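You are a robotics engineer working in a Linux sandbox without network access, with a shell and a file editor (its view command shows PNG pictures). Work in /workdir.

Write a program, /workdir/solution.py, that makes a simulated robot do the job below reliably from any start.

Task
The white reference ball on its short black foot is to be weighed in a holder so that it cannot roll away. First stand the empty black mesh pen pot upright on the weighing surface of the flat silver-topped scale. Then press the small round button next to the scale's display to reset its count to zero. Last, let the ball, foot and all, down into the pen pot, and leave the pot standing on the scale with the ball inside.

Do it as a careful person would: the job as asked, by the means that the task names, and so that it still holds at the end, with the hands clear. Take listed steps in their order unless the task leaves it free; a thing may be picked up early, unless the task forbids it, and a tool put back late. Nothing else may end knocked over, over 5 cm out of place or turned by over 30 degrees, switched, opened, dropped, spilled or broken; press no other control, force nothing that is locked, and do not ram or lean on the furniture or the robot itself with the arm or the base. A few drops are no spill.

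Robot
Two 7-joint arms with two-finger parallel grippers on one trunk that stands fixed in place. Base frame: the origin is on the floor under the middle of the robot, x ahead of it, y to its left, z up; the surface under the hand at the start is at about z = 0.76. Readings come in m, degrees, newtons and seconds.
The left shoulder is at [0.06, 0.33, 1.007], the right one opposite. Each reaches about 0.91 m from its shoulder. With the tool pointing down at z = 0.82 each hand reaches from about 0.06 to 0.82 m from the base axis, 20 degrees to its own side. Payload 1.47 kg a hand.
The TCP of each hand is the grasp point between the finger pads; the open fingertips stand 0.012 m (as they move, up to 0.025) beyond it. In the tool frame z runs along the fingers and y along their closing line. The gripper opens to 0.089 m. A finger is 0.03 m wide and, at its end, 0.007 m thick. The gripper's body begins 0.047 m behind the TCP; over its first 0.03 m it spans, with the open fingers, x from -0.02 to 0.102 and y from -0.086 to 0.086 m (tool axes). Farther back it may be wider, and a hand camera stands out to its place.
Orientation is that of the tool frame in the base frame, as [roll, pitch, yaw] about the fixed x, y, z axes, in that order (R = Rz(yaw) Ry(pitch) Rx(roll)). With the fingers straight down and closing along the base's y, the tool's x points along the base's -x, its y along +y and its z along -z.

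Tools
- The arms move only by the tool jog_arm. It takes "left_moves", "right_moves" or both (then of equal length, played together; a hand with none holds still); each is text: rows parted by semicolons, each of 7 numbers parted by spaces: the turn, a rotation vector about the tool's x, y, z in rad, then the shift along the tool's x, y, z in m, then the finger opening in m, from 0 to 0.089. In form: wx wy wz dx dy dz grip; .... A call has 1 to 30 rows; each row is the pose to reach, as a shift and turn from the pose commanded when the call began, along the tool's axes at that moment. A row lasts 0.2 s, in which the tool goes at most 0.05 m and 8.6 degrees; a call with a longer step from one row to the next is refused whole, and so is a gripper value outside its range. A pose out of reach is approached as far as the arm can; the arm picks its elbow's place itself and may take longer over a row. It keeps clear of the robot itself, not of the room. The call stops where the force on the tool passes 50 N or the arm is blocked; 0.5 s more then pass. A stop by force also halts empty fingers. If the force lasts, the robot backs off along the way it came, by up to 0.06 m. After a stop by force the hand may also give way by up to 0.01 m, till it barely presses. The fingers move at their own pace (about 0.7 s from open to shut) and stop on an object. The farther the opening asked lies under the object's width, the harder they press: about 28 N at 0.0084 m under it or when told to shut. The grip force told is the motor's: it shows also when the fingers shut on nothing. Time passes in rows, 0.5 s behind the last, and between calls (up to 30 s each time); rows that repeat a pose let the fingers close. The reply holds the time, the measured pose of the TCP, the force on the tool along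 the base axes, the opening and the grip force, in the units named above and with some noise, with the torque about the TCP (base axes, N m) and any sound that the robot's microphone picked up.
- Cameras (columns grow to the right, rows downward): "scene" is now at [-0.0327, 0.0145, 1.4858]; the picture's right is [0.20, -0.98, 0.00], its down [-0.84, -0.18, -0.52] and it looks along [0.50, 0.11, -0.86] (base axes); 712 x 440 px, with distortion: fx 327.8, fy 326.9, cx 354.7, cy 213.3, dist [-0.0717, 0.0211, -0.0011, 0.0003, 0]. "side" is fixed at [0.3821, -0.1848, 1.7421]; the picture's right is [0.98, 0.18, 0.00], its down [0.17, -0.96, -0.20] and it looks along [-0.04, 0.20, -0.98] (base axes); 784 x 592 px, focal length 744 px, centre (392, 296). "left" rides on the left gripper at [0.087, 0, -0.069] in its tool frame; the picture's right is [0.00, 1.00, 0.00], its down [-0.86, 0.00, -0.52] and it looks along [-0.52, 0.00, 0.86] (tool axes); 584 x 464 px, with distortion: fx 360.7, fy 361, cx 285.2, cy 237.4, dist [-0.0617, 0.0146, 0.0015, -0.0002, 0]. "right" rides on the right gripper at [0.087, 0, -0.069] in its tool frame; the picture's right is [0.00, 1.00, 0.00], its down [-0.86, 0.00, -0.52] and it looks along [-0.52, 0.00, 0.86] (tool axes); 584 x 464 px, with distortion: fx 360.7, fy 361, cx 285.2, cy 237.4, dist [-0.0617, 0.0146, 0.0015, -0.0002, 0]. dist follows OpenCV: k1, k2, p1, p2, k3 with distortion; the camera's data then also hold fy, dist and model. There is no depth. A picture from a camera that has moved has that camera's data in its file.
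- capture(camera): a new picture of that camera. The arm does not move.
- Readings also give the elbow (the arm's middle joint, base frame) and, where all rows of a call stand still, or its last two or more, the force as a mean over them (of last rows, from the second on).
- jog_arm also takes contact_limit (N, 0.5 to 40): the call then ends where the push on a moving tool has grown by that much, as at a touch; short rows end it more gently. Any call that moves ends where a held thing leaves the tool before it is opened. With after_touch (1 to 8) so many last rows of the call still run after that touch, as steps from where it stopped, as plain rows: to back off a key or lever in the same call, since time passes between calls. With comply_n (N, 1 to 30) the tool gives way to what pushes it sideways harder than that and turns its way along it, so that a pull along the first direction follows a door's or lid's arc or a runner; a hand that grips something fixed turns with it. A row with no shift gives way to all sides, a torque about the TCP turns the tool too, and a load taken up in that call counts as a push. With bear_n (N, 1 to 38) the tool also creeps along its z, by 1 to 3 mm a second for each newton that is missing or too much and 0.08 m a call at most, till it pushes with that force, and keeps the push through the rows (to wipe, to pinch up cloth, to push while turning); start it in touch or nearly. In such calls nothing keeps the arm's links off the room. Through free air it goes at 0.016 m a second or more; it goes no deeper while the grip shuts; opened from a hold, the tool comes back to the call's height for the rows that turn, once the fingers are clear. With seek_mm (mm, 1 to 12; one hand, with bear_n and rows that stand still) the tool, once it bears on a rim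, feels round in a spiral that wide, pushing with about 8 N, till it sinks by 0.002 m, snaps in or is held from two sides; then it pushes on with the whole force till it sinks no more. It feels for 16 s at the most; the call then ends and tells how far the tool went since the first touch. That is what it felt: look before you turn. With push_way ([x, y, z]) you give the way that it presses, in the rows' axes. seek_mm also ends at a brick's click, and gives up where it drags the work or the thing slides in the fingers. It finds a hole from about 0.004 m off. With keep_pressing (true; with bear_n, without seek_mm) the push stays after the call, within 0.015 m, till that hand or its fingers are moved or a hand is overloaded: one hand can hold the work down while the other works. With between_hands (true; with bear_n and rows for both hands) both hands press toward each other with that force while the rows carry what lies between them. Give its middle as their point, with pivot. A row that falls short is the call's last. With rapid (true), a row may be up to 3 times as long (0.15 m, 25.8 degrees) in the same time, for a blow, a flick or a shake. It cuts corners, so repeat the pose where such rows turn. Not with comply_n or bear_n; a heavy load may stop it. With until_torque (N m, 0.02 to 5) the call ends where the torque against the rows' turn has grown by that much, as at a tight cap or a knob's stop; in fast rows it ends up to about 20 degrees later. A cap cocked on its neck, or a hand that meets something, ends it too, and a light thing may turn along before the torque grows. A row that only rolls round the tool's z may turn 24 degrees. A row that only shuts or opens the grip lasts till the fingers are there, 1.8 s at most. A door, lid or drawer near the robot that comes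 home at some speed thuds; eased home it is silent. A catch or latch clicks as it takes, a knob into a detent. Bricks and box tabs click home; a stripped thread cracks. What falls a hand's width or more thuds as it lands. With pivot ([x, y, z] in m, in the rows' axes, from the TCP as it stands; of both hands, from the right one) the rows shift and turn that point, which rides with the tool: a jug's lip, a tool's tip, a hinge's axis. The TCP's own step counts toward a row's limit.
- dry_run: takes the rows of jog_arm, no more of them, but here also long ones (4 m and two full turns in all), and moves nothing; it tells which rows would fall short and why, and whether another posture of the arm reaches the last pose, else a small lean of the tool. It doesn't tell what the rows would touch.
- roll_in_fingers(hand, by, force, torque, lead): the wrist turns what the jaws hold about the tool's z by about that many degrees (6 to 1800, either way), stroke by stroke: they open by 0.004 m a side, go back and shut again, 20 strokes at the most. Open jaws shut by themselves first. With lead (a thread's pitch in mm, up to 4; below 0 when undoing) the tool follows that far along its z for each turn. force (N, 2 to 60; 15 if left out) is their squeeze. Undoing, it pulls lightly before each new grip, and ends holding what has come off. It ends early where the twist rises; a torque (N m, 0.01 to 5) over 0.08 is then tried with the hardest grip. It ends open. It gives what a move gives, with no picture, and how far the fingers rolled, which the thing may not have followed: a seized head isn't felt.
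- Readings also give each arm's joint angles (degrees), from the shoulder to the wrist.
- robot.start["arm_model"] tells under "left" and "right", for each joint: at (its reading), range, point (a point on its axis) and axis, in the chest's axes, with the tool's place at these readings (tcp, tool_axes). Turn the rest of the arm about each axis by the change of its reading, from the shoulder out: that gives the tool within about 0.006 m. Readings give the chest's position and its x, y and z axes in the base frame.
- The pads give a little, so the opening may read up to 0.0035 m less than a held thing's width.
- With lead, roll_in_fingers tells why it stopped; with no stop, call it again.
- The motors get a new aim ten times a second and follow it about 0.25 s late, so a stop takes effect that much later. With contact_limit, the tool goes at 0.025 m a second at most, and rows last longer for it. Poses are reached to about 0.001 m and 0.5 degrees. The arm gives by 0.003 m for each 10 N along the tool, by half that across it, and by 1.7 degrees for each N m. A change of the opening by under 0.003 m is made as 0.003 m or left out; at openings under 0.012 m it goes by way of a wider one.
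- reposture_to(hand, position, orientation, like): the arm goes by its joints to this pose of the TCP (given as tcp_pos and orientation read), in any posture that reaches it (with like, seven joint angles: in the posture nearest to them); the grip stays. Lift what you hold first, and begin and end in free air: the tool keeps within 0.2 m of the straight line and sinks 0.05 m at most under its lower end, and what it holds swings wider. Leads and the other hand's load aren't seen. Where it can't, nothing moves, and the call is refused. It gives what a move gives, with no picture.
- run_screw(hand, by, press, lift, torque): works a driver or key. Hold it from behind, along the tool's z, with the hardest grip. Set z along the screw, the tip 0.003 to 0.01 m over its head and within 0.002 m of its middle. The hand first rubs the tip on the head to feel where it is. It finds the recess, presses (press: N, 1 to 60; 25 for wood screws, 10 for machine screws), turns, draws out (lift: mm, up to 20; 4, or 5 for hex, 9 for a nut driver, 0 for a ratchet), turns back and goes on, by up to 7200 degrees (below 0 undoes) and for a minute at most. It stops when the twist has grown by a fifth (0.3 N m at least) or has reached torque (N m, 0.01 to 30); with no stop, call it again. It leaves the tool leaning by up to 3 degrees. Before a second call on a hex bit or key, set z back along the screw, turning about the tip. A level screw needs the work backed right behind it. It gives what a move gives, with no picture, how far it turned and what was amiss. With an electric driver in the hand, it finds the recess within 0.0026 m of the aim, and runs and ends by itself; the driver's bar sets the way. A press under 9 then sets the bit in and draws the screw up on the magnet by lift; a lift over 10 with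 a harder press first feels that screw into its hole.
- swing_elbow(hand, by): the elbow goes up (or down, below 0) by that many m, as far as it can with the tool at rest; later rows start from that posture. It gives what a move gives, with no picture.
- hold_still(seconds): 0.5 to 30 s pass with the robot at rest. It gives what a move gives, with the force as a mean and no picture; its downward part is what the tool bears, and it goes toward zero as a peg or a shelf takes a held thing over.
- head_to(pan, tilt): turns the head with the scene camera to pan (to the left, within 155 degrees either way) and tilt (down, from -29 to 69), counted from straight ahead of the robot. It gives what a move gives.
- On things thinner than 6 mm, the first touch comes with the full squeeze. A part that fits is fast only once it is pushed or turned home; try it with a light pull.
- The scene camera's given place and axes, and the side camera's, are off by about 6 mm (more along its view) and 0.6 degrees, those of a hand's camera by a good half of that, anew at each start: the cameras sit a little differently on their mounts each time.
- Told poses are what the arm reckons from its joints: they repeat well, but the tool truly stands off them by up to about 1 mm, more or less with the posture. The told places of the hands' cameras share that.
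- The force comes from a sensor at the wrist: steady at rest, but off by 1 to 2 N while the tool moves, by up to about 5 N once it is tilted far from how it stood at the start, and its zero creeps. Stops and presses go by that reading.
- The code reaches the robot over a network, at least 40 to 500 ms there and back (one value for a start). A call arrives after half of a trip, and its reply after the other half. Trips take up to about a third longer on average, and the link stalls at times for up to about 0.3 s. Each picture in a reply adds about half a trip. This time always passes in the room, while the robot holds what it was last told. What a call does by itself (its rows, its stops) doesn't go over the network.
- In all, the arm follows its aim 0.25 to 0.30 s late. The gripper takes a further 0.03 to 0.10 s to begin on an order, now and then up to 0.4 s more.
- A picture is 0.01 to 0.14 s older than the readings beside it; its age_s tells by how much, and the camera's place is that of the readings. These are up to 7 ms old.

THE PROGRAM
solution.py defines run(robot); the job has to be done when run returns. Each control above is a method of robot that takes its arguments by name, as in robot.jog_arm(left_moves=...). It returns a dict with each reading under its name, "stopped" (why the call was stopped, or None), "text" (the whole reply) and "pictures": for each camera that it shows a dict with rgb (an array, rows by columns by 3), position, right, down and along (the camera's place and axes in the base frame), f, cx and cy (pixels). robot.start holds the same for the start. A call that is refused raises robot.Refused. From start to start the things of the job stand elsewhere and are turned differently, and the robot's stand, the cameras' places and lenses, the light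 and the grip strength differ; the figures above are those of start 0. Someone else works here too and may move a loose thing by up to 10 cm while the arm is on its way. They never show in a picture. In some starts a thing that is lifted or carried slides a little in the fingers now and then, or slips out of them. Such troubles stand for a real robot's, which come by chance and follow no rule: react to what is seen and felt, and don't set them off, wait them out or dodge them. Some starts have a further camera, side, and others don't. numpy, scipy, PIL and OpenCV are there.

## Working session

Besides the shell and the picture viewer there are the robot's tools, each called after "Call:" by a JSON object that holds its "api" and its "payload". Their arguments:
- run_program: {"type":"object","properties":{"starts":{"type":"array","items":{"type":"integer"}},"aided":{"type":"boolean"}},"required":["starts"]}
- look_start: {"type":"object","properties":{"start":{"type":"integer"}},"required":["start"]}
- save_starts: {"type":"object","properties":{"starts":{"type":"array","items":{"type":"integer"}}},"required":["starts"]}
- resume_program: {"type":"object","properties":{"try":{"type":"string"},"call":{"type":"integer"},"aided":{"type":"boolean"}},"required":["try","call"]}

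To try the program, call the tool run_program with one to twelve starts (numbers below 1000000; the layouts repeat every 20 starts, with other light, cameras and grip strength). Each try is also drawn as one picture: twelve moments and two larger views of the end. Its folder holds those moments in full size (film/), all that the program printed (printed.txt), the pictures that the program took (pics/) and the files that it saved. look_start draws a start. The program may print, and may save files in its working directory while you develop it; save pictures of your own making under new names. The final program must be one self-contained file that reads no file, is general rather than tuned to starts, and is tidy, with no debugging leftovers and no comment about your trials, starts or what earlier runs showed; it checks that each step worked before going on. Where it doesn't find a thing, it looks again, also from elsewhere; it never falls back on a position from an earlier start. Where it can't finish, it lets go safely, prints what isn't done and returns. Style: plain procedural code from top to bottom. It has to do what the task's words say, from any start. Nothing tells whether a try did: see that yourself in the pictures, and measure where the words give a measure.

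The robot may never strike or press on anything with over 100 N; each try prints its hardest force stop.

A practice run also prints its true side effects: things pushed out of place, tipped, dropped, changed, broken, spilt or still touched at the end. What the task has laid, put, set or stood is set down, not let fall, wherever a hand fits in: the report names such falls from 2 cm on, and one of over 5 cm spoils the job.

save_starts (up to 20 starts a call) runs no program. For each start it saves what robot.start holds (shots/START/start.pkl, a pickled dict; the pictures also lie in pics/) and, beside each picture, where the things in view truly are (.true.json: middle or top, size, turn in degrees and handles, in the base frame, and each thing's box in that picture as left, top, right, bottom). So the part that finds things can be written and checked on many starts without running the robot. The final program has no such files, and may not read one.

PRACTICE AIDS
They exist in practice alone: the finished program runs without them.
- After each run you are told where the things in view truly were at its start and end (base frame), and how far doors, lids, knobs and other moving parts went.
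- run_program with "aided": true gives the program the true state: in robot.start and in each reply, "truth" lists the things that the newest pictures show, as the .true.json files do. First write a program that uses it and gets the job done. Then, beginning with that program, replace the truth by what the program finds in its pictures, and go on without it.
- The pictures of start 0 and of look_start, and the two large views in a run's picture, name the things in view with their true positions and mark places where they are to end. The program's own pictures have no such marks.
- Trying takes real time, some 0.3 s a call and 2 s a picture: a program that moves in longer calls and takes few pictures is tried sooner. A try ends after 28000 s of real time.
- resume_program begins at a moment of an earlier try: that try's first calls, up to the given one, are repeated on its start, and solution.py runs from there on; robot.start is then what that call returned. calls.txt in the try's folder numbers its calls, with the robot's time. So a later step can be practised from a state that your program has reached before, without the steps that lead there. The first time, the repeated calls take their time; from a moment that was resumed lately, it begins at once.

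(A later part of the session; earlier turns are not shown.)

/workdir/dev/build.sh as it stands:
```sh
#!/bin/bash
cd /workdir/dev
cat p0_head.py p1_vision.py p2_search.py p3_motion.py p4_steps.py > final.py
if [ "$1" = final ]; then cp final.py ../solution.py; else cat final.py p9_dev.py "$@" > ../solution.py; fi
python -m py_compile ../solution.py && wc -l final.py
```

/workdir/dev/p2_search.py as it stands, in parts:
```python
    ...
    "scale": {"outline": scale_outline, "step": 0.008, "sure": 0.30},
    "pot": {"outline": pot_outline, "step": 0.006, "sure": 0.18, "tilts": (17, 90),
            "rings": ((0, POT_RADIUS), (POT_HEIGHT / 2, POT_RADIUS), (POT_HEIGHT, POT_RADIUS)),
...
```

```bash
cd /workdir && cut -c1-190 runs/007_start6/log.txt
```

```text
   1.6 move l [0.3596 0.2204 1.0999] [-0. -0. -0.] miss [-0.4  0.4 -0.1] lim None F [0.0, 0.1, 0.2] w 0.0889 
   2.6 move r [ 0.3601 -0.2204  1.1003] [-0.  0.  0.] miss [ 0.1 -0.4  0.3] lim None F [-0.1, 0.0, 0.2] w 0.0889 
   3.7 fingers left 0.089 0.0889 0.0
   3.7 <<< camera_shift (np.float64(0.7134133898957913), array([-0.0043,  0.0014,  0.0065]))
   5.3 fingers right 0.089 0.0889 0.1
   5.3 <<< camera_shift (np.float64(0.7577573027480129), array([-0.0012,  0.0015,  0.0048]))
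   5.3 look 1 survey left
   5.3 look 2 survey right
   5.3   search scale 1 (0.24, 0.55) False fit 0.50 [ 0.4702 -0.0517  0.778   1.     -0.0005  0.    ] err [ 0.2 -1.7 -0. ] tilt 90/0 1.9s
   5.3   search scale 1 (0.24, 0.55) False fit 0.61 [ 0.4703 -0.0522  0.778   1.     -0.009   0.    ] err [ 0.3 -2.2  0. ] tilt 90/0 1.6s
   5.3   search scale 2 0.008 False fit 0.55 [ 0.4702 -0.0519  0.778   1.     -0.0057  0.    ] err [ 0.2 -1.9 -0. ] tilt 90/0 0.3s
   5.3   search pot 1 (0.24, 0.55) False fit 0.04 [0.566  0.5441 0.76   0.     0.     1.    ] err [213.  789.1  -0. ] tilt 0/0 0.4s
   5.3   search pot 1 (0.24, 0.55) False fit 0.45 [ 0.3526 -0.2459  0.76    0.      0.      1.    ] err [-0.4 -0.9 -0. ] tilt 0/0 0.5s
   5.3 >>> stand_pot
  12.4 move r [ 0.3131 -0.29    0.959 ] [-0. -0.  0.] miss [ 0.5  0.9 -1. ] lim None F [0.1, 0.0, 0.2] w 0.0889 
  12.4 look 3 inspect right
  13.8 move r [ 0.312  -0.2006  0.961 ] [-0. -0.  0.] miss [-0.6  0.3  1. ] lim None F [-0.1, 0.1, 0.0] w 0.0889 
  13.8 look 4 inspect right
  13.8   search pot 2 0.05 False fit 0.53 [ 0.3521 -0.2452  0.76    0.      0.      1.    ] err [-0.9 -0.2 -0. ] tilt 0/0 0.6s
  13.8 <<< inspect True
  13.8 <<< plan_grasp [ 0.3521 -0.2452  0.828   0.     -0.      0.    ]
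  15.8 move r [ 0.3526 -0.2463  0.9493] [ 0.  0. -0.] miss [ 0.5 -1.1 -0.7] lim None F [0.2, 0.0, 0.2] w 0.0889 
  16.6 move r [ 0.3516 -0.2447  0.9182] [-0.  0.  0.] miss [-0.5  0.5  0.2] lim None F [-0.3, 0.0, 0.1] w 0.0889 
  16.6    TRUTH pen pot [0.365, -0.299, 0.809] tilt 0
  16.6 look 5 grip right
  16.6   confirm pot fit -0.08 moved [15.1 28.2] err [ 2.2 82.1 -0. ] tilt 0/0
  16.6 <<< grip None
  17.7 move r [ 0.3513 -0.245   0.9502] [ 0. -0.  0.] miss [-0.3 -0.3  0.2] lim None F [0.1, 0.1, 0.3] w 0.0889 
  19.1 move r [ 0.3598 -0.2192  1.0996] [0. 0. 0.] miss [-0.2  0.8 -0.4] lim None F [-0.1, -0.1, 0.0] w 0.0889 
  19.1    TRUTH pen pot [0.37, -0.323, 0.809] tilt 0
  19.1 look 6 survey left
  19.1 look 7 survey right
  19.1   search scale 1 (0.24, 0.55) False fit 0.50 [ 0.4703 -0.0483  0.778   1.      0.0087  0.    ] err [0.3 1.7 0. ] tilt 90/0 1.9s
  19.1   search scale 1 (0.24, 0.55) False fit 0.61 [ 0.4705 -0.0521  0.778   1.     -0.0095  0.    ] err [ 0.5 -2.1  0. ] tilt 90/0 1.9s
  19.1   search scale 2 0.008 False fit 0.55 [ 0.4705 -0.0521  0.778   1.     -0.0077  0.    ] err [ 0.5 -2.1 -0. ] tilt 90/0 0.4s
  19.1   search pot 1 (0.24, 0.55) False fit 0.04 [0.5659 0.5361 0.76   0.     0.     1.    ] err [195.9 859.1  -0. ] tilt 0/0 0.6s
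  19.1   search pot 1 (0.24, 0.55) False fit 0.45 [ 0.3696 -0.3231  0.76    0.      0.      1.    ] err [-0.4 -0.1 -0. ] tilt 0/0 0.6s
  19.1 >>> stand_pot
  26.6 move r [ 0.3292 -0.3686  0.9605] [-0. -0.  0.] miss [-0.4 -0.5  0.5] lim None F [-0.1, 0.6, 0.1] w 0.0889 
  26.6 look 8 inspect right
  28.1 move r [ 0.3303 -0.2782  0.9601] [-0.  0. -0.] miss [ 0.7 -0.1  0.1] lim None F [-0.1, -0.1, 0.1] w 0.0889 
  28.1 look 9 inspect right
  28.1   search pot 2 0.05 False fit 0.53 [ 0.3691 -0.3231  0.76    0.      0.      1.    ] err [-0.9 -0.1 -0. ] tilt 0/0 0.8s
  28.1 <<< inspect True
  28.1 <<< plan_grasp [ 0.3691 -0.3231  0.828   0.     -0.      0.    ]
  30.3 move r [ 0.3697 -0.3233  0.9502] [ 0. -0.  0.] miss [ 0.6 -0.2  0.2] lim None F [0.0, 0.3, 0.1] w 0.0889 
  31.1 move r [ 0.3684 -0.3233  0.9177] [-0. -0. -0.] miss [-0.7 -0.2 -0.3] lim None F [0.0, -0.1, -0.1] w 0.0889 
  31.1 look 10 grip right
  31.1   confirm pot fit 0.49 moved [0.4 0.2] err [-0.5  0.1 -0. ] tilt 0/0
  32.2 move r [ 0.3698 -0.3228  0.8884] [-0.  0.  0.] miss [0.3 0.1 0.4] lim None F [-0.1, 0.1, 0.1] w 0.0889 
  32.2 look 11 grip right
  32.2   confirm pot fit 0.44 moved [0.  0.1] err [-0.5  0.2 -0. ] tilt 0/0
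  33.3 move r [ 0.3695 -0.3231  0.8847] [-0.  0.  0.] miss [ 0.  -0.3 -0.3] lim None F [0.1, 0.2, 0.1] w 0.0889 
  36.2 move r [ 0.3695 -0.3221  0.8281] [ 0. -0. -0.] miss [0.  0.7 0.1] lim 4 F [-0.1, 0.0, 0.2] w 0.0889 
  37.4 fingers right 0.068 0.0788 20.8
  37.4 <<< grip [ 0.0005 -0.0012  0.0684 -0.007   0.007  -1.    ]
  37.4 look 12 depth_in_hand right
  37.4 <<< depth_in_hand -0.000999999999999994
  38.5 move r [ 0.3694 -0.3221  0.8582] [ 0. -0. -0.] miss [-0.1  0.  -0.2] lim None F [0.2, 0.1, -1.2] w 0.0788 
  40.3 move r [ 0.4882 -0.2017  0.8574] [ 0. -0. -0.] miss [ 0.9 -0.2 -1. ] lim None F [-0.5, -0.2, -1.3] w 0.0788 
  40.3    TRUTH pen pot [0.488, -0.201, 0.838] tilt 0
  40.3 look 13 depth_in_hand right
  40.3 <<< depth_in_hand -0.000999999999999994
  40.3 look 14 stand_pot left
  40.3   confirm scale fit 0.47 moved [-0.2  0.1] err [ 0.3 -2.  -0. ] tilt 90/0
  47.4 move r [ 0.4884 -0.0527  0.8569] [ 0. -1. -0.] miss [ 0.1 -0.6 -0.5] lim 2 F [-0.2, -0.2, -1.1] w 0.0788 
  47.4    TRUTH pen pot [0.489, -0.053, 0.837] tilt 0
  47.4 look 15 stand_pot left
  47.4   confirm scale fit 0.42 moved [0.1 0.2] err [ 0.4 -1.8 -0. ] tilt 90/0
  47.4 >>> set_down
  49.5 move r [ 0.4882 -0.052   0.8473] [ 0. -1. -0.] miss [-0.2  0.7 67.3] lim 3 F [-0.2, -0.1, 0.7] w 0.0788 FALSE stopped in row 6 (right hand): the force on the tool changed by as much a
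  50.8 fingers right 0.089 0.0889 0.0
  52.2 move r [ 0.4878 -0.0528  0.9072] [ 0. -1. -0.] miss [-0.1 -0.4  0. ] lim None F [0.1, -0.1, 0.1] w 0.0889 
  53.2 move r [ 0.4878 -0.0534  0.9496] [ 0. -1. -0.] miss [ 0.  -0.6 -0.4] lim None F [0.1, -0.1, 0.0] w 0.0889 
  55.2 move r [ 0.3608 -0.218   1.1013] [-0. -0.  0.] miss [0.8 2.  1.3] lim None F [-0.4, 0.1, 0.3] w 0.0889 
  56.1 move r [ 0.3599 -0.2204  1.1002] [-0.  0. -0.] miss [-0.1 -0.4  0.2] lim None F [-0.1, 0.3, 0.2] w 0.0889 
  56.1    TRUTH pen pot [0.488, -0.052, 0.827] tilt 0
  56.1 look 16 survey left
  56.1 look 17 survey right
  56.1   search scale 1 (0.24, 0.55) False fit 0.48 [ 0.4703 -0.0485  0.778   0.9999  0.0131  0.    ] err [0.3 1.5 0. ] tilt 90/0 1.2s
  56.1   search scale 1 (0.24, 0.55) False fit 0.58 [ 0.47   -0.0525  0.778   1.     -0.0063  0.    ] err [ 0.  -2.5 -0. ] tilt 90/0 1.4s
  56.1   search scale 2 0.008 False fit 0.51 [ 0.4709 -0.052   0.778   1.      0.0004  0.    ] err [ 0.9 -2.  -0. ] tilt 90/0 0.3s
  56.1   search pot 1 (0.24, 0.55) False fit 0.25 [ 0.4878 -0.0508  0.778   0.      0.      1.    ] err [-0.2  1.2  0. ] tilt 0/0 0.4s
  56.1   search pot 1 (0.24, 0.55) False fit 0.47 [ 0.4865 -0.0529  0.778   0.      0.      1.    ] err [-1.5 -0.9  0. ] tilt 0/0 0.5s
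  56.1 >>> zero_scale
  61.8 move r [ 0.3639 -0.1081  0.9497] [-0.  0. -0.] miss [-1.  -1.1 -0.3] lim None F [-0.2, -0.2, -0.1] w 0.0 
  62.9 move r [ 0.3659 -0.1058  0.872 ] [0. 0. 0.] miss [1.  1.2 1. ] lim None F [0.0, -0.1, 0.4] w 0.0 
  62.9 look 18 zero_scale right
  62.9   confirm scale fit 0.46 moved [-1.1  1.2] err [-0.2 -0.8 -0. ] tilt 90/0
  64.4 move r [ 0.3831 -0.106   0.814 ] [-0. -0.  0.] miss [-0.7 -0.1 -1. ] lim None F [-0.1, 0.1, -0.5] w 0.0 
  66.6 move r [ 0.3845 -0.1057  0.8034] [ 0. -0.  0.] miss [0.7 0.2 8.4] lim 8 F [-0.5, -0.5, 2.2] w 0.0 FALSE stopped in row 8 (right hand): the force on the tool changed by as much as was 
  68.1 move r [ 0.3836 -0.1057  0.9487] [ 0. -0.  0.] miss [-0.9  0.  -1.3] lim None F [-0.1, -0.1, -0.1] w 0.0884 
  69.7 move r [ 0.3603 -0.2192  1.1015] [ 0. -0. -0.] miss [0.3 0.8 1.5] lim None F [-0.2, -0.2, 0.3] w 0.0884 
  71.1 move l [0.3825 0.1191 0.9784] [ 0.  0. -0.] miss [-0.5 -0.  -0.1] lim None F [0.3, 0.0, -0.1] w 0.0889 
  71.1 look 19 sees_zero left
  71.1   confirm scale fit 0.47 moved [0.2 2. ] err [ 0.1  1.1 -0. ] tilt 90/0
  71.1 <<< display_shows_zero True
  72.8 move l [0.3599 0.2203 1.0993] [-0. -0. -0.] miss [-0.1  0.3 -0.7] lim None F [0.5, -0.2, -0.2] w 0.0889 
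  72.8 look 20 survey left
  72.8 look 21 survey right
  72.8   search scale 1 (0.24, 0.55) False fit 0.49 [ 0.4701 -0.0483  0.778   1.      0.0076  0.    ] err [0.1 1.7 0. ] tilt 90/0 1.8s
  72.8   search scale 1 (0.24, 0.55) False fit 0.60 [ 0.4686 -0.0525  0.778   1.     -0.0062  0.    ] err [-1.4 -2.5 -0. ] tilt 90/0 1.8s
  72.8   search scale 2 0.008 False fit 0.51 [ 0.4699 -0.052   0.778   1.     -0.0052  0.    ] err [-0.1 -2.  -0. ] tilt 90/0 0.4s
  72.8   search pot 1 (0.24, 0.55) False fit 0.26 [ 0.4886 -0.0503  0.778   0.      0.      1.    ] err [0.6 1.7 0. ] tilt 0/0 0.5s
  72.8   search pot 1 (0.24, 0.55) False fit 0.48 [ 0.4861 -0.0531  0.778   0.      0.      1.    ] err [-1.9 -1.1  0. ] tilt 0/0 0.5s
  72.8   search ball 1 (0.24, 0.55) False fit 0.39 [0.4534 0.208  0.8045 0.     0.     1.    ] err [-0.6  0.   0.5] tilt 0/0 0.6s
  72.8   search ball 1 (0.24, 0.55) False fit 0.15 [ 0.363  -0.1228  0.8225  0.      0.      1.    ] err [ -91.  -330.8   18.5] tilt 0/0 0.6s
  72.8 >>> lower_ball
  80.6 move l [0.4135 0.2532 0.9598] [-0.  0.  0.] miss [ 0.1  0.2 -0.2] lim None F [0.4, 0.1, -0.1] w 0.0889 
  80.6 look 22 inspect left
  82.0 move l [0.4132 0.1622 0.9601] [0. 0. 0.] miss [-0.2 -0.8  0.1] lim None F [0.6, 0.3, -0.3] w 0.0889 
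  82.0 look 23 inspect left
  82.0   search ball 2 0.05 False fit 0.37 [0.4528 0.208  0.8045 0.     0.     1.    ] err [-1.2  0.   0.5] tilt 0/0 0.5s
  82.0   search ball 2 0.045 True fit 0.15 [ 0.443   0.2106  0.7655 -0.4929  0.7071 -0.5071] err [ -3.6  -8.  -15.9] tilt 120/0 2.0s
  82.0 <<< inspect True
  82.0 <<< plan_grasp [ 0.4528  0.208   0.82    0.     -0.      0.    ]
  85.8 move l [0.4537 0.208  0.9512] [-0.  0.  0.] miss [ 0.9 -0.   1.2] lim None F [0.3, 0.0, 0.1] w 0.0499 
  86.8 move l [0.4525 0.2089 0.8847] [-0.  0.  0.] miss [-0.3  0.9 -0.3] lim None F [0.2, -0.2, 0.0] w 0.0499 
  86.8 look 24 grip left
  86.8   confirm ball fit 0.41 moved [-0. -0.] err [-1.3 -0.   0.5] tilt 0/0
  87.9 move l [0.4528 0.2081 0.8551] [ 0. -0.  0.] miss [0.1 0.1 0.1] lim None F [0.3, 0.3, -0.7] w 0.0499 
  87.9 look 25 grip left
  87.9   confirm ball fit 0.42 moved [0.3 0. ] err [-1.  -0.   0.5] tilt 0/0
  89.0 move l [0.453  0.2082 0.852 ] [ 0. -0.  0.] miss [0.  0.2 0. ] lim None F [-0.1, 0.4, 0.2] w 0.0499 
  90.9 move l [0.4531 0.2077 0.8197] [ 0. -0.  0.] miss [ 0.1 -0.3 -0.3] lim 4 F [0.7, -0.1, 0.1] w 0.0499 
  92.4 fingers left 0.0185 0.0297 19.2
  92.4 <<< grip [ 0.0003  0.0001  0.0151  0.      0.     -1.    ]
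  92.4 look 26 depth_in_hand left
  92.4 <<< depth_in_hand 0.0015000000000000083
  93.5 move l [0.4526 0.2078 0.8495] [ 0. -0. -0.] miss [-0.7 -0.1 -0.1] lim None F [0.4, -0.1, -1.3] w 0.0297 
  94.9 move l [0.4903 0.0976 0.8494] [ 0. -0. -0.] miss [ 1.3 -0.3 -0.2] lim None F [0.3, 0.2, -1.1] w 0.0297 
  94.9    TRUTH reference sphere [0.491, 0.097, 0.819] tilt 0
  94.9 look 27 depth_in_hand left
  94.9 <<< depth_in_hand 0.0010000000000000078
  96.3 move l [0.4896 0.0979 0.9535] [ 0.  0. -0.] miss [-0.7  0.3 -0.1] lim None F [0.6, -0.1, -1.1] w 0.0297 
  98.5 move l [ 0.487  -0.0523  0.9545] [ 0. -0. -0.] miss [0.9 0.8 0.9] lim None F [0.1, 0.1, -1.3] w 0.0297 
  98.5    TRUTH reference sphere [0.488, -0.053, 0.924] tilt 0
  98.5 look 28 lower_ball left
  98.5   confirm pot fit 0.21 moved [1.5 0.9] err [-0.3 -0.1  0. ] tilt 0/0
 100.8 move l [ 0.4875 -0.0536  0.869 ] [ 0. -0. -0.] miss [-0.2 -1.5 -0.5] lim None F [0.6, 0.0, -0.9] w 0.0297 
 102.9 move l [ 0.4881 -0.0523  0.8538] [ 0. -0. -0.] miss [ 0.4 -0.2 10.3] lim 2 F [0.0, 0.2, 0.3] w 0.0297 FALSE stopped in row 8 (left hand): the force on the tool changed by as much as w
 103.7 move l [ 0.4877 -0.0528  0.8567] [ 0. -0. -0.] miss [-0.4 -0.5 -0.1] lim None F [0.0, 0.0, -1.5] w 0.0297 
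 104.7 fingers left 0.033 0.0337 0.1
 106.3 move l [ 0.4879 -0.0521  0.9533] [-0. -0. -0.] miss [ 0.2  0.9 -0.3] lim None F [0.0, 0.2, -0.3] w 0.0337 
 108.8 move l [0.3604 0.2205 1.1   ] [-0.  0. -0.] miss [0.4 0.5 0. ] lim None F [-0.1, 0.4, -0.3] w 0.0889 
 108.8    TRUTH reference sphere [0.488, -0.057, 0.811] tilt 0
 108.8 look 29 survey left
 108.8 look 30 survey right
 108.8   search scale 1 (0.24, 0.55) False fit 0.49 [ 0.4707 -0.0513  0.778   1.      0.0064  0.    ] err [ 0.7 -1.3  0. ] tilt 90/0 1.5s
 108.8   search scale 1 (0.24, 0.55) False fit 0.59 [ 0.4692 -0.0523  0.778   0.9999 -0.0165  0.    ] err [-0.8 -2.3  0. ] tilt 90/0 1.2s
 108.8   search scale 2 0.008 False fit 0.51 [ 0.4704 -0.052   0.778   1.     -0.002   0.    ] err [ 0.4 -2.   0. ] tilt 90/0 0.3s
 108.8   search pot 1 (0.24, 0.55) False fit 0.03 [0.2595 0.0128 0.76   0.     0.     1.    ] err [-228.5   65.8  -18. ] tilt 0/0 0.5s
 108.8   search pot 1 (0.24, 0.55) False fit 0.42 [ 0.4862 -0.0533  0.778   0.      0.      1.    ] err [-1.8 -0.3  0. ] tilt 0/0 0.5s
 115.6 move l [ 0.5277 -0.0527  0.9851] [0. 0. 0.] miss [ 1.5  0.6 -0.9] lim None F [-0.2, 0.2, -0.5] w 0.0889 
 115.6 look 31 ball_in_pot left
 118.1 move l [0.3588 0.2198 1.1   ] [ 0. -0.  0.] miss [-1.2 -0.2  0. ] lim None F [0.0, 0.1, -0.5] w 0.0889 
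 118.1   search ball 1 0.025 False fit 0.27 [ 0.4876 -0.0573  0.8225  0.      0.      1.    ] err [-0.4 -0.3 -3.5] tilt 0/0 0.3s
 118.1 <<< ball_in_pot True
```

```bash
cd /workdir/dev && sed -i 's/"step": 0.006, "sure": 0.18/"step": 0.006, "sure": 0.14/' p2_search.py && ./build.sh
```

```text
788 final.py
```

Call:
{"api": "run_program", "payload": {"starts": [8,13,14,15,16,17,18,19,21,22,23,24], "aided": true}}

```text
start 8: the program ran to its end; ended at 779 s after 239 calls; force stops 0; side effects: none; picture: runs/008_start8/film.png
truly, at the start (base frame, m): pen pot middle [0.342, -0.381, 0.809], turned -133.0 degrees; bench scale pan top [0.488, -0.05, 0.778], turned -90.0 degrees; bench scale tare button middle [0.384, -0.105, 0.779], slid to -0.0 (shut 0.0, open 0.002); reference sphere middle [0.383, 0.102, 0.789], turned -61.0 degrees; bench scale middle [0.47, -0.05, 0.769], turned -90.0 degrees; nylon gear middle [0.65, -0.38, 0.773], turned -90.0 degrees; cast bracket middle [0.65, -0.175, 0.785], turned -70.0 degrees
truly, at the end (base frame, m): pen pot middle [0.491, -0.047, 0.827], turned -133.0 degrees; bench scale pan top [0.488, -0.05, 0.778], turned -90.0 degrees; bench scale tare button middle [0.384, -0.105, 0.779], slid to -0.0 (shut 0.0, open 0.002); reference sphere middle [0.443, 0.144, 0.775], turned -20.0 degrees; bench scale middle [0.47, -0.05, 0.769], turned -90.0 degrees; cast bracket middle [0.65, -0.175, 0.785], turned -70.0 degrees; broken bronze impeller middle [0.645, -0.28, 0.774], turned -90.0 degrees; scan button middle [0.715, 0.183, 0.789], slid to -0.0 (shut 0.0, open 0.003); scanner tool head middle [0.699, 0.269, 0.792], turned -89.0 degrees; nylon gear middle [0.65, -0.38, 0.773], turned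 -90.0 degrees; target plate middle [0.71, 0.0, 0.764], turned -90.0 degrees; polished mould insert middle [0.77, -0.2, 0.775], turned -98.0 degrees; chipped flanged bush middle [0.762, -0.32, 0.78], turned -90.0 degrees
truly, parts that move: bench scale tare button slides from 0 (shut) to 2 (open) mm: -0 at the start, -0 to 1.6 on the way, -0 at the end; scan button slides from 0 (shut) to 3 (open) mm: -0 at the start, -0 to -0 on the way, -0 at the end
Not done: letting the ball into the pot (a step keeps failing).

start 13: the program ran to its end; ended at 151 s after 105 calls; force stops 0; side effects: none; picture: runs/008_start13/film.png
truly, at the start (base frame, m): pen pot middle [0.584, -0.208, 0.809], turned -78.0 degrees; bench scale pan top [0.588, -0.05, 0.778], turned -90.0 degrees; bench scale tare button middle [0.484, -0.105, 0.779], slid to -0.0 (shut 0.0, open 0.002); reference sphere middle [0.497, 0.159, 0.789], turned -121.0 degrees; bench scale middle [0.57, -0.05, 0.769], turned -90.0 degrees
truly, at the end (base frame, m): pen pot middle [0.587, -0.052, 0.827], turned -78.0 degrees; bench scale pan top [0.588, -0.05, 0.778], turned -90.0 degrees; bench scale tare button middle [0.484, -0.105, 0.779], slid to -0.0 (shut 0.0, open 0.002); reference sphere middle [0.586, -0.052, 0.811], turned -124.0 degrees; bench scale middle [0.57, -0.05, 0.769], turned -90.0 degrees
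truly, parts that move: bench scale tare button slides from 0 (shut) to 2 (open) mm: -0 at the start, -0 to 1.6 on the way, -0 at the end; scan button slides from 0 (shut) to 3 (open) mm: -0 at the start, -0 to -0 on the way, -0 at the end
Done: the pot stands on the zeroed scale with the ball inside.

start 14: the program ran to its end; ended at 204 s after 120 calls; force stops 0; side effects: none; picture: runs/008_start14/film.png
truly, at the start (base frame, m): pen pot middle [0.414, -0.241, 0.809], turned -64.0 degrees; bench scale pan top [0.538, 0.0, 0.778], turned -90.0 degrees; bench scale tare button middle [0.434, -0.055, 0.779], slid to -0.0 (shut 0.0, open 0.002); reference sphere middle [0.376, 0.167, 0.789], turned -56.0 degrees; bench scale middle [0.52, 0.0, 0.769], turned -90.0 degrees
truly, at the end (base frame, m): pen pot middle [0.539, -0.004, 0.827], turned -64.0 degrees; bench scale pan top [0.538, 0.0, 0.778], turned -90.0 degrees; bench scale tare button middle [0.434, -0.055, 0.779], slid to -0.0 (shut 0.0, open 0.002); reference sphere middle [0.542, -0.004, 0.811], turned -56.0 degrees; bench scale middle [0.52, 0.0, 0.769], turned -90.0 degrees; cast bracket middle [0.7, -0.125, 0.785], turned -70.0 degrees; broken bronze impeller middle [0.695, -0.23, 0.774], turned -90.0 degrees; scan button middle [0.765, 0.233, 0.789], slid to -0.0 (shut 0.0, open 0.003); nylon gear middle [0.7, -0.33, 0.773], turned -90.0 degrees; target plate middle [0.76, 0.05, 0.764], turned -90.0 degrees; scanner tool head middle [0.749, 0.319, 0.792], turned -89.0 degrees
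truly, parts that move: bench scale tare button slides from 0 (shut) to 2 (open) mm: -0 at the start, -0 to 1.5 on the way, -0 at the end; scan button slides from 0 (shut) to 3 (open) mm: -0 at the start, -0 to -0 on the way, -0 at the end
Done: the pot stands on the zeroed scale with the ball inside.

start 15: the program ran to its end; ended at 124 s after 82 calls; force stops 0; side effects: none; picture: runs/008_start15/film.png
truly, at the start (base frame, m): pen pot middle [0.472, -0.355, 0.809], turned 59.0 degrees; bench scale pan top [0.538, -0.05, 0.778], turned -90.0 degrees; bench scale tare button middle [0.434, -0.105, 0.779], slid to -0.0 (shut 0.0, open 0.002); reference sphere middle [0.562, 0.193, 0.789], turned 42.0 degrees
truly, at the end (base frame, m): pen pot middle [0.534, -0.05, 0.827], turned 59.0 degrees; bench scale pan top [0.538, -0.05, 0.778], turned -90.0 degrees; bench scale tare button middle [0.434, -0.105, 0.779], slid to -0.0 (shut 0.0, open 0.002); reference sphere middle [0.533, -0.05, 0.811], turned 41.0 degrees; bench scale middle [0.52, -0.05, 0.769], turned -90.0 degrees
truly, parts that move: bench scale tare button slides from 0 (shut) to 2 (open) mm: -0 at the start, -0 to 1.5 on the way, -0 at the end; scan button slides from 0 (shut) to 3 (open) mm: -0 at the start, -0 to -0 on the way, -0 at the end
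Done: the pot stands on the zeroed scale with the ball inside.

start 16: the program ran to its end; ended at 197 s after 97 calls; force stops 0; side effects: none; picture: runs/008_start16/film.png
truly, at the start (base frame, m): pen pot middle [0.59, -0.33, 0.809], turned 126.0 degrees; bench scale pan top [0.588, -0.05, 0.778], turned -90.0 degrees; bench scale tare button middle [0.484, -0.105, 0.779], slid to -0.0 (shut 0.0, open 0.002); reference sphere middle [0.506, 0.079, 0.789], turned -38.0 degrees; bench scale middle [0.57, -0.05, 0.769], turned -90.0 degrees
truly, at the end (base frame, m): pen pot middle [0.588, -0.047, 0.827], turned 126.0 degrees; bench scale pan top [0.588, -0.05, 0.778], turned -90.0 degrees; bench scale tare button middle [0.484, -0.105, 0.779], slid to -0.0 (shut 0.0, open 0.002); reference sphere middle [0.589, -0.047, 0.811], turned -33.0 degrees
truly, parts that move: bench scale tare button slides from 0 (shut) to 2 (open) mm: -0 at the start, -0 to 1.6 on the way, -0 at the end; scan button slides from 0 (shut) to 3 (open) mm: -0 at the start, -0 to -0 on the way, -0 at the end
Done: the pot stands on the zeroed scale with the ball inside.

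start 17: the program ran to its end; ended at 139 s after 82 calls; force stops 0; side effects: none; picture: runs/008_start17/film.png
truly, at the start (base frame, m): pen pot middle [0.432, -0.157, 0.809], turned -44.0 degrees; bench scale pan top [0.488, 0.0, 0.778], turned -90.0 degrees; bench scale tare button middle [0.384, -0.055, 0.779], slid to -0.0 (shut 0.0, open 0.002); reference sphere middle [0.433, 0.27, 0.789], turned 39.0 degrees; bench scale middle [0.47, 0.0, 0.769], turned -90.0 degrees
truly, at the end (base frame, m): pen pot middle [0.487, -0.007, 0.827], turned -44.0 degrees; bench scale pan top [0.488, 0.0, 0.778], turned -90.0 degrees; bench scale tare button middle [0.384, -0.055, 0.779], slid to -0.0 (shut 0.0, open 0.002); reference sphere middle [0.487, -0.007, 0.811], turned 35.0 degrees; bench scale middle [0.47, 0.0, 0.769], turned -90.0 degrees; broken bronze impeller middle [0.645, -0.23, 0.774], turned -90.0 degrees; cast bracket middle [0.65, -0.125, 0.785], turned -70.0 degrees
truly, parts that move: bench scale tare button slides from 0 (shut) to 2 (open) mm: -0 at the start, -0 to 1.6 on the way, -0 at the end; scan button slides from 0 (shut) to 3 (open) mm: -0 at the start, -0 to -0 on the way, -0 at the end
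Done: the pot stands on the zeroed scale with the ball inside.

start 18: the program ran to its end; ended at 154 s after 83 calls; force stops 0; side effects: none; picture: runs/008_start18/film.png
truly, at the start (base frame, m): pen pot middle [0.443, -0.165, 0.809], turned 168.0 degrees; bench scale pan top [0.588, 0.05, 0.778], turned -90.0 degrees; bench scale tare button middle [0.484, -0.005, 0.779], slid to -0.0 (shut 0.0, open 0.002); reference sphere middle [0.544, 0.195, 0.789], turned 88.0 degrees
truly, at the end (base frame, m): pen pot middle [0.588, 0.05, 0.827], turned 167.0 degrees; bench scale pan top [0.588, 0.05, 0.778], turned -90.0 degrees; bench scale tare button middle [0.484, -0.005, 0.779], slid to -0.0 (shut 0.0, open 0.002); reference sphere middle [0.588, 0.05, 0.811], turned 87.0 degrees; bench scale middle [0.57, 0.05, 0.769], turned -90.0 degrees
truly, parts that move: bench scale tare button slides from 0 (shut) to 2 (open) mm: -0 at the start, -0 to 1.5 on the way, -0 at the end; scan button slides from 0 (shut) to 3 (open) mm: -0 at the start, -0 to -0 on the way, -0 at the end
Done: the pot stands on the zeroed scale with the ball inside.

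start 19: the program ran to its end; ended at 126 s after 93 calls; force stops 0; side effects: none; picture: runs/008_start19/film.png
truly, at the start (base frame, m): pen pot middle [0.488, -0.272, 0.809], turned -115.0 degrees; bench scale pan top [0.538, 0.05, 0.778], turned -90.0 degrees; bench scale tare button middle [0.434, -0.005, 0.779], slid to -0.0 (shut 0.0, open 0.002); reference sphere middle [0.603, 0.174, 0.789], turned 27.0 degrees; bench scale middle [0.52, 0.05, 0.769], turned -90.0 degrees
truly, at the end (base frame, m): pen pot middle [0.539, 0.053, 0.827], turned -114.0 degrees; bench scale pan top [0.538, 0.05, 0.778], turned -90.0 degrees; bench scale tare button middle [0.434, -0.005, 0.779], slid to -0.0 (shut 0.0, open 0.002); reference sphere middle [0.54, 0.051, 0.811], turned 29.0 degrees; bench scale middle [0.52, 0.05, 0.769], turned -90.0 degrees
truly, parts that move: bench scale tare button slides from 0 (shut) to 2 (open) mm: -0 at the start, -0 to 1.5 on the way, -0 at the end; scan button slides from 0 (shut) to 3 (open) mm: -0 at the start, -0 to -0 on the way, -0 at the end
Done: the pot stands on the zeroed scale with the ball inside.

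start 21: the program ran to its end; ended at 572 s after 235 calls; force stops 0; side effects: none; picture: runs/008_start21/film.png
truly, at the start (base frame, m): pen pot middle [0.493, -0.311, 0.809], turned 174.0 degrees; bench scale pan top [0.488, -0.05, 0.778], turned -90.0 degrees; bench scale tare button middle [0.384, -0.105, 0.779], slid to -0.0 (shut 0.0, open 0.002); reference sphere middle [0.462, 0.14, 0.789], turned -124.0 degrees; bench scale middle [0.47, -0.05, 0.769], turned -90.0 degrees; broken bronze impeller middle [0.645, -0.28, 0.774], turned -90.0 degrees; cast bracket middle [0.65, -0.175, 0.785], turned -70.0 degrees; nylon gear middle [0.65, -0.38, 0.773], turned -90.0 degrees
truly, at the end (base frame, m): pen pot middle [0.484, -0.049, 0.827], turned 165.0 degrees; bench scale pan top [0.488, -0.05, 0.778], turned -90.0 degrees; bench scale tare button middle [0.384, -0.105, 0.779], slid to -0.0 (shut 0.0, open 0.002); reference sphere middle [0.538, 0.074, 0.775], turned -107.0 degrees; bench scale middle [0.47, -0.05, 0.769], turned -90.0 degrees; cast bracket middle [0.65, -0.175, 0.785], turned -70.0 degrees; broken bronze impeller middle [0.645, -0.28, 0.774], turned -90.0 degrees
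truly, parts that move: bench scale tare button slides from 0 (shut) to 2 (open) mm: -0 at the start, -0 to 1.6 on the way, -0 at the end; scan button slides from 0 (shut) to 3 (open) mm: -0 at the start, -0 to -0 on the way, -0 at the end
Not done: letting the ball into the pot (a step keeps failing).

start 22: the program ran to its end; ended at 146 s after 94 calls; force stops 0; side effects: none; picture: runs/008_start22/film.png
truly, at the start (base frame, m): pen pot middle [0.404, -0.27, 0.809], turned -164.0 degrees; bench scale pan top [0.538, -0.05, 0.778], turned -90.0 degrees; bench scale tare button middle [0.434, -0.105, 0.779], slid to -0.0 (shut 0.0, open 0.002); reference sphere middle [0.608, 0.363, 0.789], turned 156.0 degrees; bench scale middle [0.52, -0.05, 0.769], turned -90.0 degrees; cast bracket middle [0.7, -0.175, 0.785], turned -70.0 degrees; broken bronze impeller middle [0.695, -0.28, 0.774], turned -90.0 degrees
truly, at the end (base frame, m): pen pot middle [0.539, -0.051, 0.827], turned -164.0 degrees; bench scale pan top [0.538, -0.05, 0.778], turned -90.0 degrees; bench scale tare button middle [0.434, -0.105, 0.779], slid to -0.0 (shut 0.0, open 0.002); reference sphere middle [0.538, -0.052, 0.811], turned 159.0 degrees; bench scale middle [0.52, -0.05, 0.769], turned -90.0 degrees
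truly, parts that move: bench scale tare button slides from 0 (shut) to 2 (open) mm: -0 at the start, -0 to 1.6 on the way, -0 at the end; scan button slides from 0 (shut) to 3 (open) mm: -0 at the start, -0 to -0 on the way, -0 at the end
Done: the pot stands on the zeroed scale with the ball inside.

start 23: the program ran to its end; ended at 120 s after 82 calls; force stops 0; side effects: none; picture: runs/008_start23/film.png
truly, at the start (base frame, m): pen pot middle [0.404, -0.389, 0.809], turned 132.0 degrees; bench scale pan top [0.538, -0.05, 0.778], turned -90.0 degrees; bench scale tare button middle [0.434, -0.105, 0.779], slid to -0.0 (shut 0.0, open 0.002); reference sphere middle [0.553, 0.321, 0.789], turned 37.0 degrees; bench scale middle [0.52, -0.05, 0.769], turned -90.0 degrees; nylon gear middle [0.7, -0.38, 0.773], turned -90.0 degrees; broken bronze impeller middle [0.695, -0.28, 0.774], turned -90.0 degrees
truly, at the end (base frame, m): pen pot middle [0.536, -0.049, 0.827], turned 133.0 degrees; bench scale pan top [0.538, -0.05, 0.778], turned -90.0 degrees; bench scale tare button middle [0.434, -0.105, 0.779], slid to -0.0 (shut 0.0, open 0.002); reference sphere middle [0.532, -0.048, 0.811], turned 37.0 degrees; bench scale middle [0.52, -0.05, 0.769], turned -90.0 degrees
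truly, parts that move: bench scale tare button slides from 0 (shut) to 2 (open) mm: -0 at the start, -0 to 1.6 on the way, -0 at the end; scan button slides from 0 (shut) to 3 (open) mm: -0 at the start, -0 to -0 on the way, -0 at the end
Done: the pot stands on the zeroed scale with the ball inside.

start 24: the program ran to its end; ended at 167 s after 105 calls; force stops 0; side effects: none; picture: runs/008_start24/film.png
truly, at the start (base frame, m): pen pot middle [0.417, -0.345, 0.809], turned 142.0 degrees; bench scale pan top [0.538, 0.0, 0.778], turned -90.0 degrees; bench scale tare button middle [0.434, -0.055, 0.779], slid to -0.0 (shut 0.0, open 0.002); reference sphere middle [0.403, 0.232, 0.789], turned -166.0 degrees
truly, at the end (base frame, m): pen pot middle [0.537, -0.004, 0.827], turned 135.0 degrees; bench scale pan top [0.538, 0.0, 0.778], turned -90.0 degrees; bench scale tare button middle [0.434, -0.055, 0.779], slid to -0.0 (shut 0.0, open 0.002); reference sphere middle [0.534, -0.002, 0.811], turned -169.0 degrees; bench scale middle [0.52, 0.0, 0.769], turned -90.0 degrees
truly, parts that move: bench scale tare button slides from 0 (shut) to 2 (open) mm: -0 at the start, -0 to 1.7 on the way, -0 at the end; scan button slides from 0 (shut) to 3 (open) mm: -0 at the start, -0 to -0 on the way, -0 at the end
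Done: the pot stands on the zeroed scale with the ball inside.
```

```bash
cd /workdir; for s in 8 21; do echo == $s; awk '/>>> lower_ball/{f=1} f' runs/008_start$s/log.txt | grep -v "search scale\|search pot\|survey" | cut -c1-175 | sed -n '14,62p'; done
```

```text
== 8
  79.2 move l [0.3825 0.1023 0.8544] [-0.  0.  0.] miss [-0.1 -0.  -0.6] lim None F [-0.3, -0.1, -0.3] w 0.0499 
  79.2 look 20 grip left
  79.2   confirm ball fit 0.39 moved [-0.5  0.3] err [-1.   0.6  0.5] tilt 0/0
  80.3 move l [0.3825 0.1022 0.8526] [0. 0. 0.] miss [ 0.5 -0.4  0.6] lim None F [-0.2, 0.6, -0.2] w 0.0499 
  82.2 move l [0.3814 0.1024 0.8198] [0. 0. 0.] miss [-0.6 -0.2 -0.2] lim 4 F [-0.3, 0.5, -0.1] w 0.0499 
  83.6 fingers left 0.0185 0.0293 26.3
  83.6 <<< grip [-0.0007  0.0001  0.0153  0.      0.0035 -1.    ]
  83.6 look 21 depth_in_hand left
  83.6 <<< depth_in_hand 6.938893903907228e-18
  84.9 move l [0.3814 0.1024 0.8504] [ 0. -0.  0.] miss [0.1 0.  0.6] lim None F [-0.3, 0.2, -1.9] w 0.0293 
  86.3 move l [0.4888 0.099  0.8498] [0. 0. 0.] miss [-0.1  0.1 -0. ] lim None F [0.0, 0.1, -0.2] w 0.0187 FALSE stopped in row 4 (left hand): the held thing left the tool; th
  86.3 >>> set_down
  87.5 fingers left 0.05 0.0499 0.0
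  88.8 move l [0.4888 0.0987 0.9097] [ 0. -0.  0.] miss [-0.3 -0.3  0.3] lim None F [-0.5, 0.3, -0.4] w 0.0499 
  89.9 move l [0.4881 0.0987 0.9502] [ 0. -0.  0.] miss [-0.7  0.   0.2] lim None F [-0.2, 0.5, -0.3] w 0.0888 
  91.7 move l [0.3608 0.2205 1.0997] [-0. -0.  0.] miss [ 0.8  0.5 -0.3] lim None F [-0.5, 0.5, -1.0] w 0.0888 
  91.7    TRUTH reference sphere [0.443, 0.144, 0.775] tilt 92
  91.7   search ball 1 (0.24, 0.55) False fit 0.23 [0.4391 0.1633 0.8045 0.     0.     1.    ] err [-3.9 19.3 14.5] tilt 0/92 1.4s
  91.7   search ball 1 (0.24, 0.55) False fit 0.15 [ 0.3617 -0.1245  0.8225  0.      0.      1.    ] err [ -81.3 -268.5   32.5] tilt 0/92 1.7s
  91.7   search ball 1 (0.24, 0.55) True fit 0.25 [ 0.6697 -0.1954  0.7752  0.5459 -0.6141 -0.57  ] err [ 218.5 -330.2    8.7] tilt 125/92 38.5s
  91.7   search ball 1 (0.24, 0.55) True fit 0.33 [ 0.7208 -0.3151  0.7938 -0.7568  0.1632  0.6329] err [ 289.1 -461.5    9.3] tilt 51/92 38.9s
  91.7 >>> lower_ball
 124.6 move r [ 0.6806 -0.3606  0.9603] [ 0.  0. -0.] miss [-0.2 -0.5  0.3] lim None F [0.0, 0.2, 0.4] w 0.0888 
 124.6 look 24 inspect right
 126.8 move r [ 0.6806 -0.271   0.9597] [ 0. -0.  0.] miss [-0.2 -0.9 -0.3] lim None F [0.1, 0.2, 0.2] w 0.0888 
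 126.8 look 25 inspect right
 126.8   search ball 2 0.05 False fit 0.20 [ 0.751  -0.3199  0.8045  0.      0.      1.    ] err [ 308.  -463.9   14.5] tilt 0/92 0.5s
 126.8   search ball 2 0.045 True fit 0.26 [ 0.7632 -0.32    0.7853 -0.5875 -0.1821  0.7884] err [ 329.  -461.3   -1.5] tilt 38/92 2.2s
 126.8 <<< inspect False
 126.8 <<< grip None
 132.4 move r [ 0.4708 -0.159   1.0592] [-0. -0.  0.] miss [ 0.8  1.  -0.8] lim None F [0.3, 0.3, 0.2] w 0.0888 
 133.9 move l [0.4702 0.1596 1.0594] [ 0.  0. -0.] miss [ 0.2 -0.4 -0.6] lim None F [-0.2, 0.3, -0.4] w 0.0888 
 133.9 >>> stand_pot
 146.3 move r [ 0.4919 -0.2786  0.9599] [-0.  0.  0.] miss [-0.5  0.5 -0.1] lim None F [0.5, 0.5, 0.5] w 0.0888 
 146.3 look 28 inspect right
 147.7 move r [ 0.4929 -0.1895  0.9603] [-0. -0. -0.] miss [ 0.5 -0.4  0.3] lim None F [0.0, 0.1, 0.3] w 0.0888 
 147.7 look 29 inspect right
 147.7 <<< inspect False
 147.7 <<< grip None
 152.8 move r [ 0.3201 -0.3796  1.039 ] [ 0. -0. -0.] miss [ 0.1  0.4 -1. ] lim None F [0.2, 0.1, 0.1] w 0.0888 
 154.9 move l [0.3199 0.3802 1.0401] [-0.  0.  0.] miss [-0.1  0.2  0.1] lim None F [-0.5, -0.1, -1.0] w 0.0888 
 163.7 move r [ 0.2895 -0.1599  1.0202] [-0.  0. -0.] miss [-0.5  0.1  0.2] lim None F [0.0, 0.3, 0.2] w 0.0888 
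 166.3 move l [0.2899 0.1602 1.0206] [0. 0. 0.] miss [-0.1  0.2  0.6] lim None F [-0.2, 0.5, -0.7] w 0.0888 
 166.3   search ball 1 (0.24, 0.55) False fit 0.14 [0.5182 0.3788 0.8045 0.     0.     1.    ] err [ 75.2 234.8  14.5] tilt 0/92 0.9s
 166.3   search ball 1 (0.24, 0.55) False fit 0.19 [0.4358 0.1225 0.8045 0.     0.     1.    ] err [ -7.2 -21.5  14.5] tilt 0/92 0.6s
 166.3   search ball 1 (0.24, 0.55) True fit 0.38 [ 0.6022  0.2537  0.7938 -0.7539 -0.5741  0.3194] err [170.5 118.3  14. ] tilt 71/92 13.5s
 166.3   search ball 1 (0.24, 0.55) True fit 0.47 [ 0.4291  0.1178  0.7752  0.4872  0.5402 -0.6862] err [-21.2 -34.3  10.5] tilt 133/92 13.1s
 166.3 >>> lower_ball
 198.6 move l [0.3887 0.1611 0.9609] [-0.  0.  0.] miss [-0.4 -1.7  0.9] lim None F [-0.1, 0.6, -0.6] w 0.0888 
== 21
 100.1 move l [0.4601 0.1399 0.8547] [0. 0. 0.] miss [-0.5 -0.1 -0.3] lim None F [-0.1, 0.3, -0.4] w 0.05 
 100.1 look 28 grip left
 100.1   confirm ball fit 0.39 moved [ 1.2 -0. ] err [-0.2 -0.1  0.5] tilt 0/0
 101.1 move l [0.4614 0.1402 0.8516] [0. 0. 0.] miss [-0.4  0.3 -0.4] lim None F [-0.4, -0.1, -0.5] w 0.05 
 103.0 move l [0.462  0.139  0.8203] [0. 0. 0.] miss [ 0.2 -0.9  0.3] lim 4 F [-0.1, 0.2, 0.1] w 0.05 
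 104.4 fingers left 0.0185 0.0293 25.7
 104.4 <<< grip [ 0.0002  0.0008  0.0159 -0.     -0.0017 -1.    ]
 104.4 look 29 depth_in_hand left
 104.4 <<< depth_in_hand 0.0015000000000000083
 105.4 move l [0.4618 0.1403 0.8495] [0. 0. 0.] miss [-0.2  1.2 -0.9] lim None F [0.1, -0.1, -1.4] w 0.0293 
 106.4 move l [0.4885 0.0948 0.851 ] [ 0. -0. -0.] miss [ 0.8 -1.9  0.6] lim None F [0.0, 0.1, 0.4] w 0.0293 
 106.8 move l [0.4884 0.0953 0.8508] [0. 0. 0.] miss [ 0.7 -1.4  0.4] lim None F [-0.1, 0.0, -0.1] w 0.0188 FALSE stopped in row 1 (left hand): the held thing left the tool; t
 106.8 >>> set_down
 108.0 fingers left 0.05 0.05 0.0
 109.4 move l [0.4883 0.0957 0.9107] [-0. -0.  0.] miss [ 0.2  0.3 -0. ] lim None F [0.0, 0.4, -0.1] w 0.05 
 110.7 move l [0.4881 0.0958 0.9505] [-0. -0.  0.] miss [-0.2  0.1  0.5] lim None F [0.1, 0.3, -0.1] w 0.0887 
 112.5 move l [0.3601 0.2197 1.0991] [-0. -0. -0.] miss [ 0.1 -0.3 -0.9] lim None F [-0.2, 0.3, -0.4] w 0.0887 
 112.5    TRUTH reference sphere [0.538, 0.074, 0.775] tilt 91
 112.5   search ball 1 (0.24, 0.55) False fit 0.16 [0.503  0.0752 0.8045 0.     0.     1.    ] err [-35.    1.2  14.5] tilt 0/91 2.1s
 112.5   search ball 1 (0.24, 0.55) False fit 0.14 [ 0.3664 -0.1244  0.8225  0.      0.      1.    ] err [-171.6 -198.4   32.5] tilt 0/91 2.8s
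 112.5   search ball 1 (0.24, 0.55) True fit 0.39 [ 0.5009  0.0825  0.7752  0.4548 -0.3293 -0.8274] err [-43.9  13.5  12.6] tilt 146/91 42.3s
 112.5   search ball 1 (0.24, 0.55) True fit 0.25 [ 0.5267  0.0449  0.787   0.8768 -0.2584 -0.4055] err [-24.5 -25.2  18.1] tilt 114/91 29.6s
 112.5 >>> lower_ball
 144.3 move l [0.4606 0.1275 0.9598] [ 0.  0. -0.] miss [-0.3 -0.  -0.2] lim None F [0.1, -0.2, 0.7] w 0.0887 
 144.3 look 32 inspect left
 145.6 move l [0.4601 0.0375 0.96  ] [ 0.  0. -0.] miss [-0.8 -0.   0. ] lim None F [0.0, 0.2, 0.1] w 0.0887 
 145.6 look 33 inspect left
 145.6   search ball 2 0.05 False fit 0.17 [0.5162 0.0811 0.8045 0.     0.     1.    ] err [-21.8   7.1  14.5] tilt 0/91 0.8s
 145.6   search ball 2 0.045 True fit 0.21 [ 0.5142  0.0752  0.757  -0.0076  0.978  -0.2085] err [-23.7 -13.5 -14.9] tilt 102/91 3.8s
 145.6 <<< inspect False
 145.6 <<< grip None
 150.0 move l [0.4697 0.1609 1.0602] [-0.  0. -0.] miss [-0.3  0.9  0.2] lim None F [0.0, 0.0, -0.2] w 0.0887 
 151.4 move r [ 0.4696 -0.1602  1.06  ] [-0.  0. -0.] miss [-0.4 -0.2  0. ] lim None F [-0.2, 0.5, -0.3] w 0.0887 
 151.4 >>> stand_pot
 165.4 move r [ 0.4891 -0.2787  0.9584] [ 0. -0.  0.] miss [ 0.5  0.9 -1.6] lim None F [0.1, 0.7, 0.2] w 0.0887 
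 166.2 move r [ 0.4889 -0.28    0.9605] [ 0. -0.  0.] miss [ 0.3 -0.4  0.5] lim None F [0.3, 0.2, -0.1] w 0.0887 
 166.2 look 36 inspect right
 167.5 move r [ 0.489  -0.1898  0.9599] [-0.  1. -0.] miss [ 0.4 -0.2 -0.1] lim None F [0.4, 0.2, -0.3] w 0.0887 
 167.5 look 37 inspect right
 167.5 <<< inspect False
 167.5 <<< grip None
 172.3 move r [ 0.3185 -0.3794  1.0391] [-0. -0. -0.] miss [-1.5  0.6 -0.9] lim None F [-0.2, 0.7, -0.3] w 0.0887 
 173.1 move r [ 0.321  -0.3797  1.0402] [ 0.  0. -0.] miss [1.  0.3 0.2] lim None F [0.3, 0.8, -0.4] w 0.0887 
 175.9 move l [0.3196 0.3788 1.0398] [ 0. -0. -0.] miss [-0.4 -1.2 -0.2] lim None F [-0.1, 0.5, 0.0] w 0.0887 
 175.9   search ball 1 (0.24, 0.55) False fit 0.17 [0.5423 0.1639 0.8045 0.     0.     1.    ] err [ 4.3 89.9 14.5] tilt 0/91 0.5s
 175.9   search ball 1 (0.24, 0.55) False fit 0.15 [ 0.2785 -0.3882  0.8045  0.      0.      1.    ] err [-259.5 -462.2   14.5] tilt 0/91 0.6s
 175.9   search ball 1 (0.24, 0.55) True fit 0.38 [ 0.5931  0.251   0.7938 -0.7462  0.5372  0.3933] err [ 66.3 168.9  12.9] tilt 67/91 11.9s
 175.9   search ball 1 (0.24, 0.55) True fit 0.33 [ 0.7176 -0.3259  0.7938 -0.8326 -0.0985  0.545 ] err [ 192.1 -398.4   10.6] tilt 57/91 9.0s
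 175.9 >>> lower_ball
```

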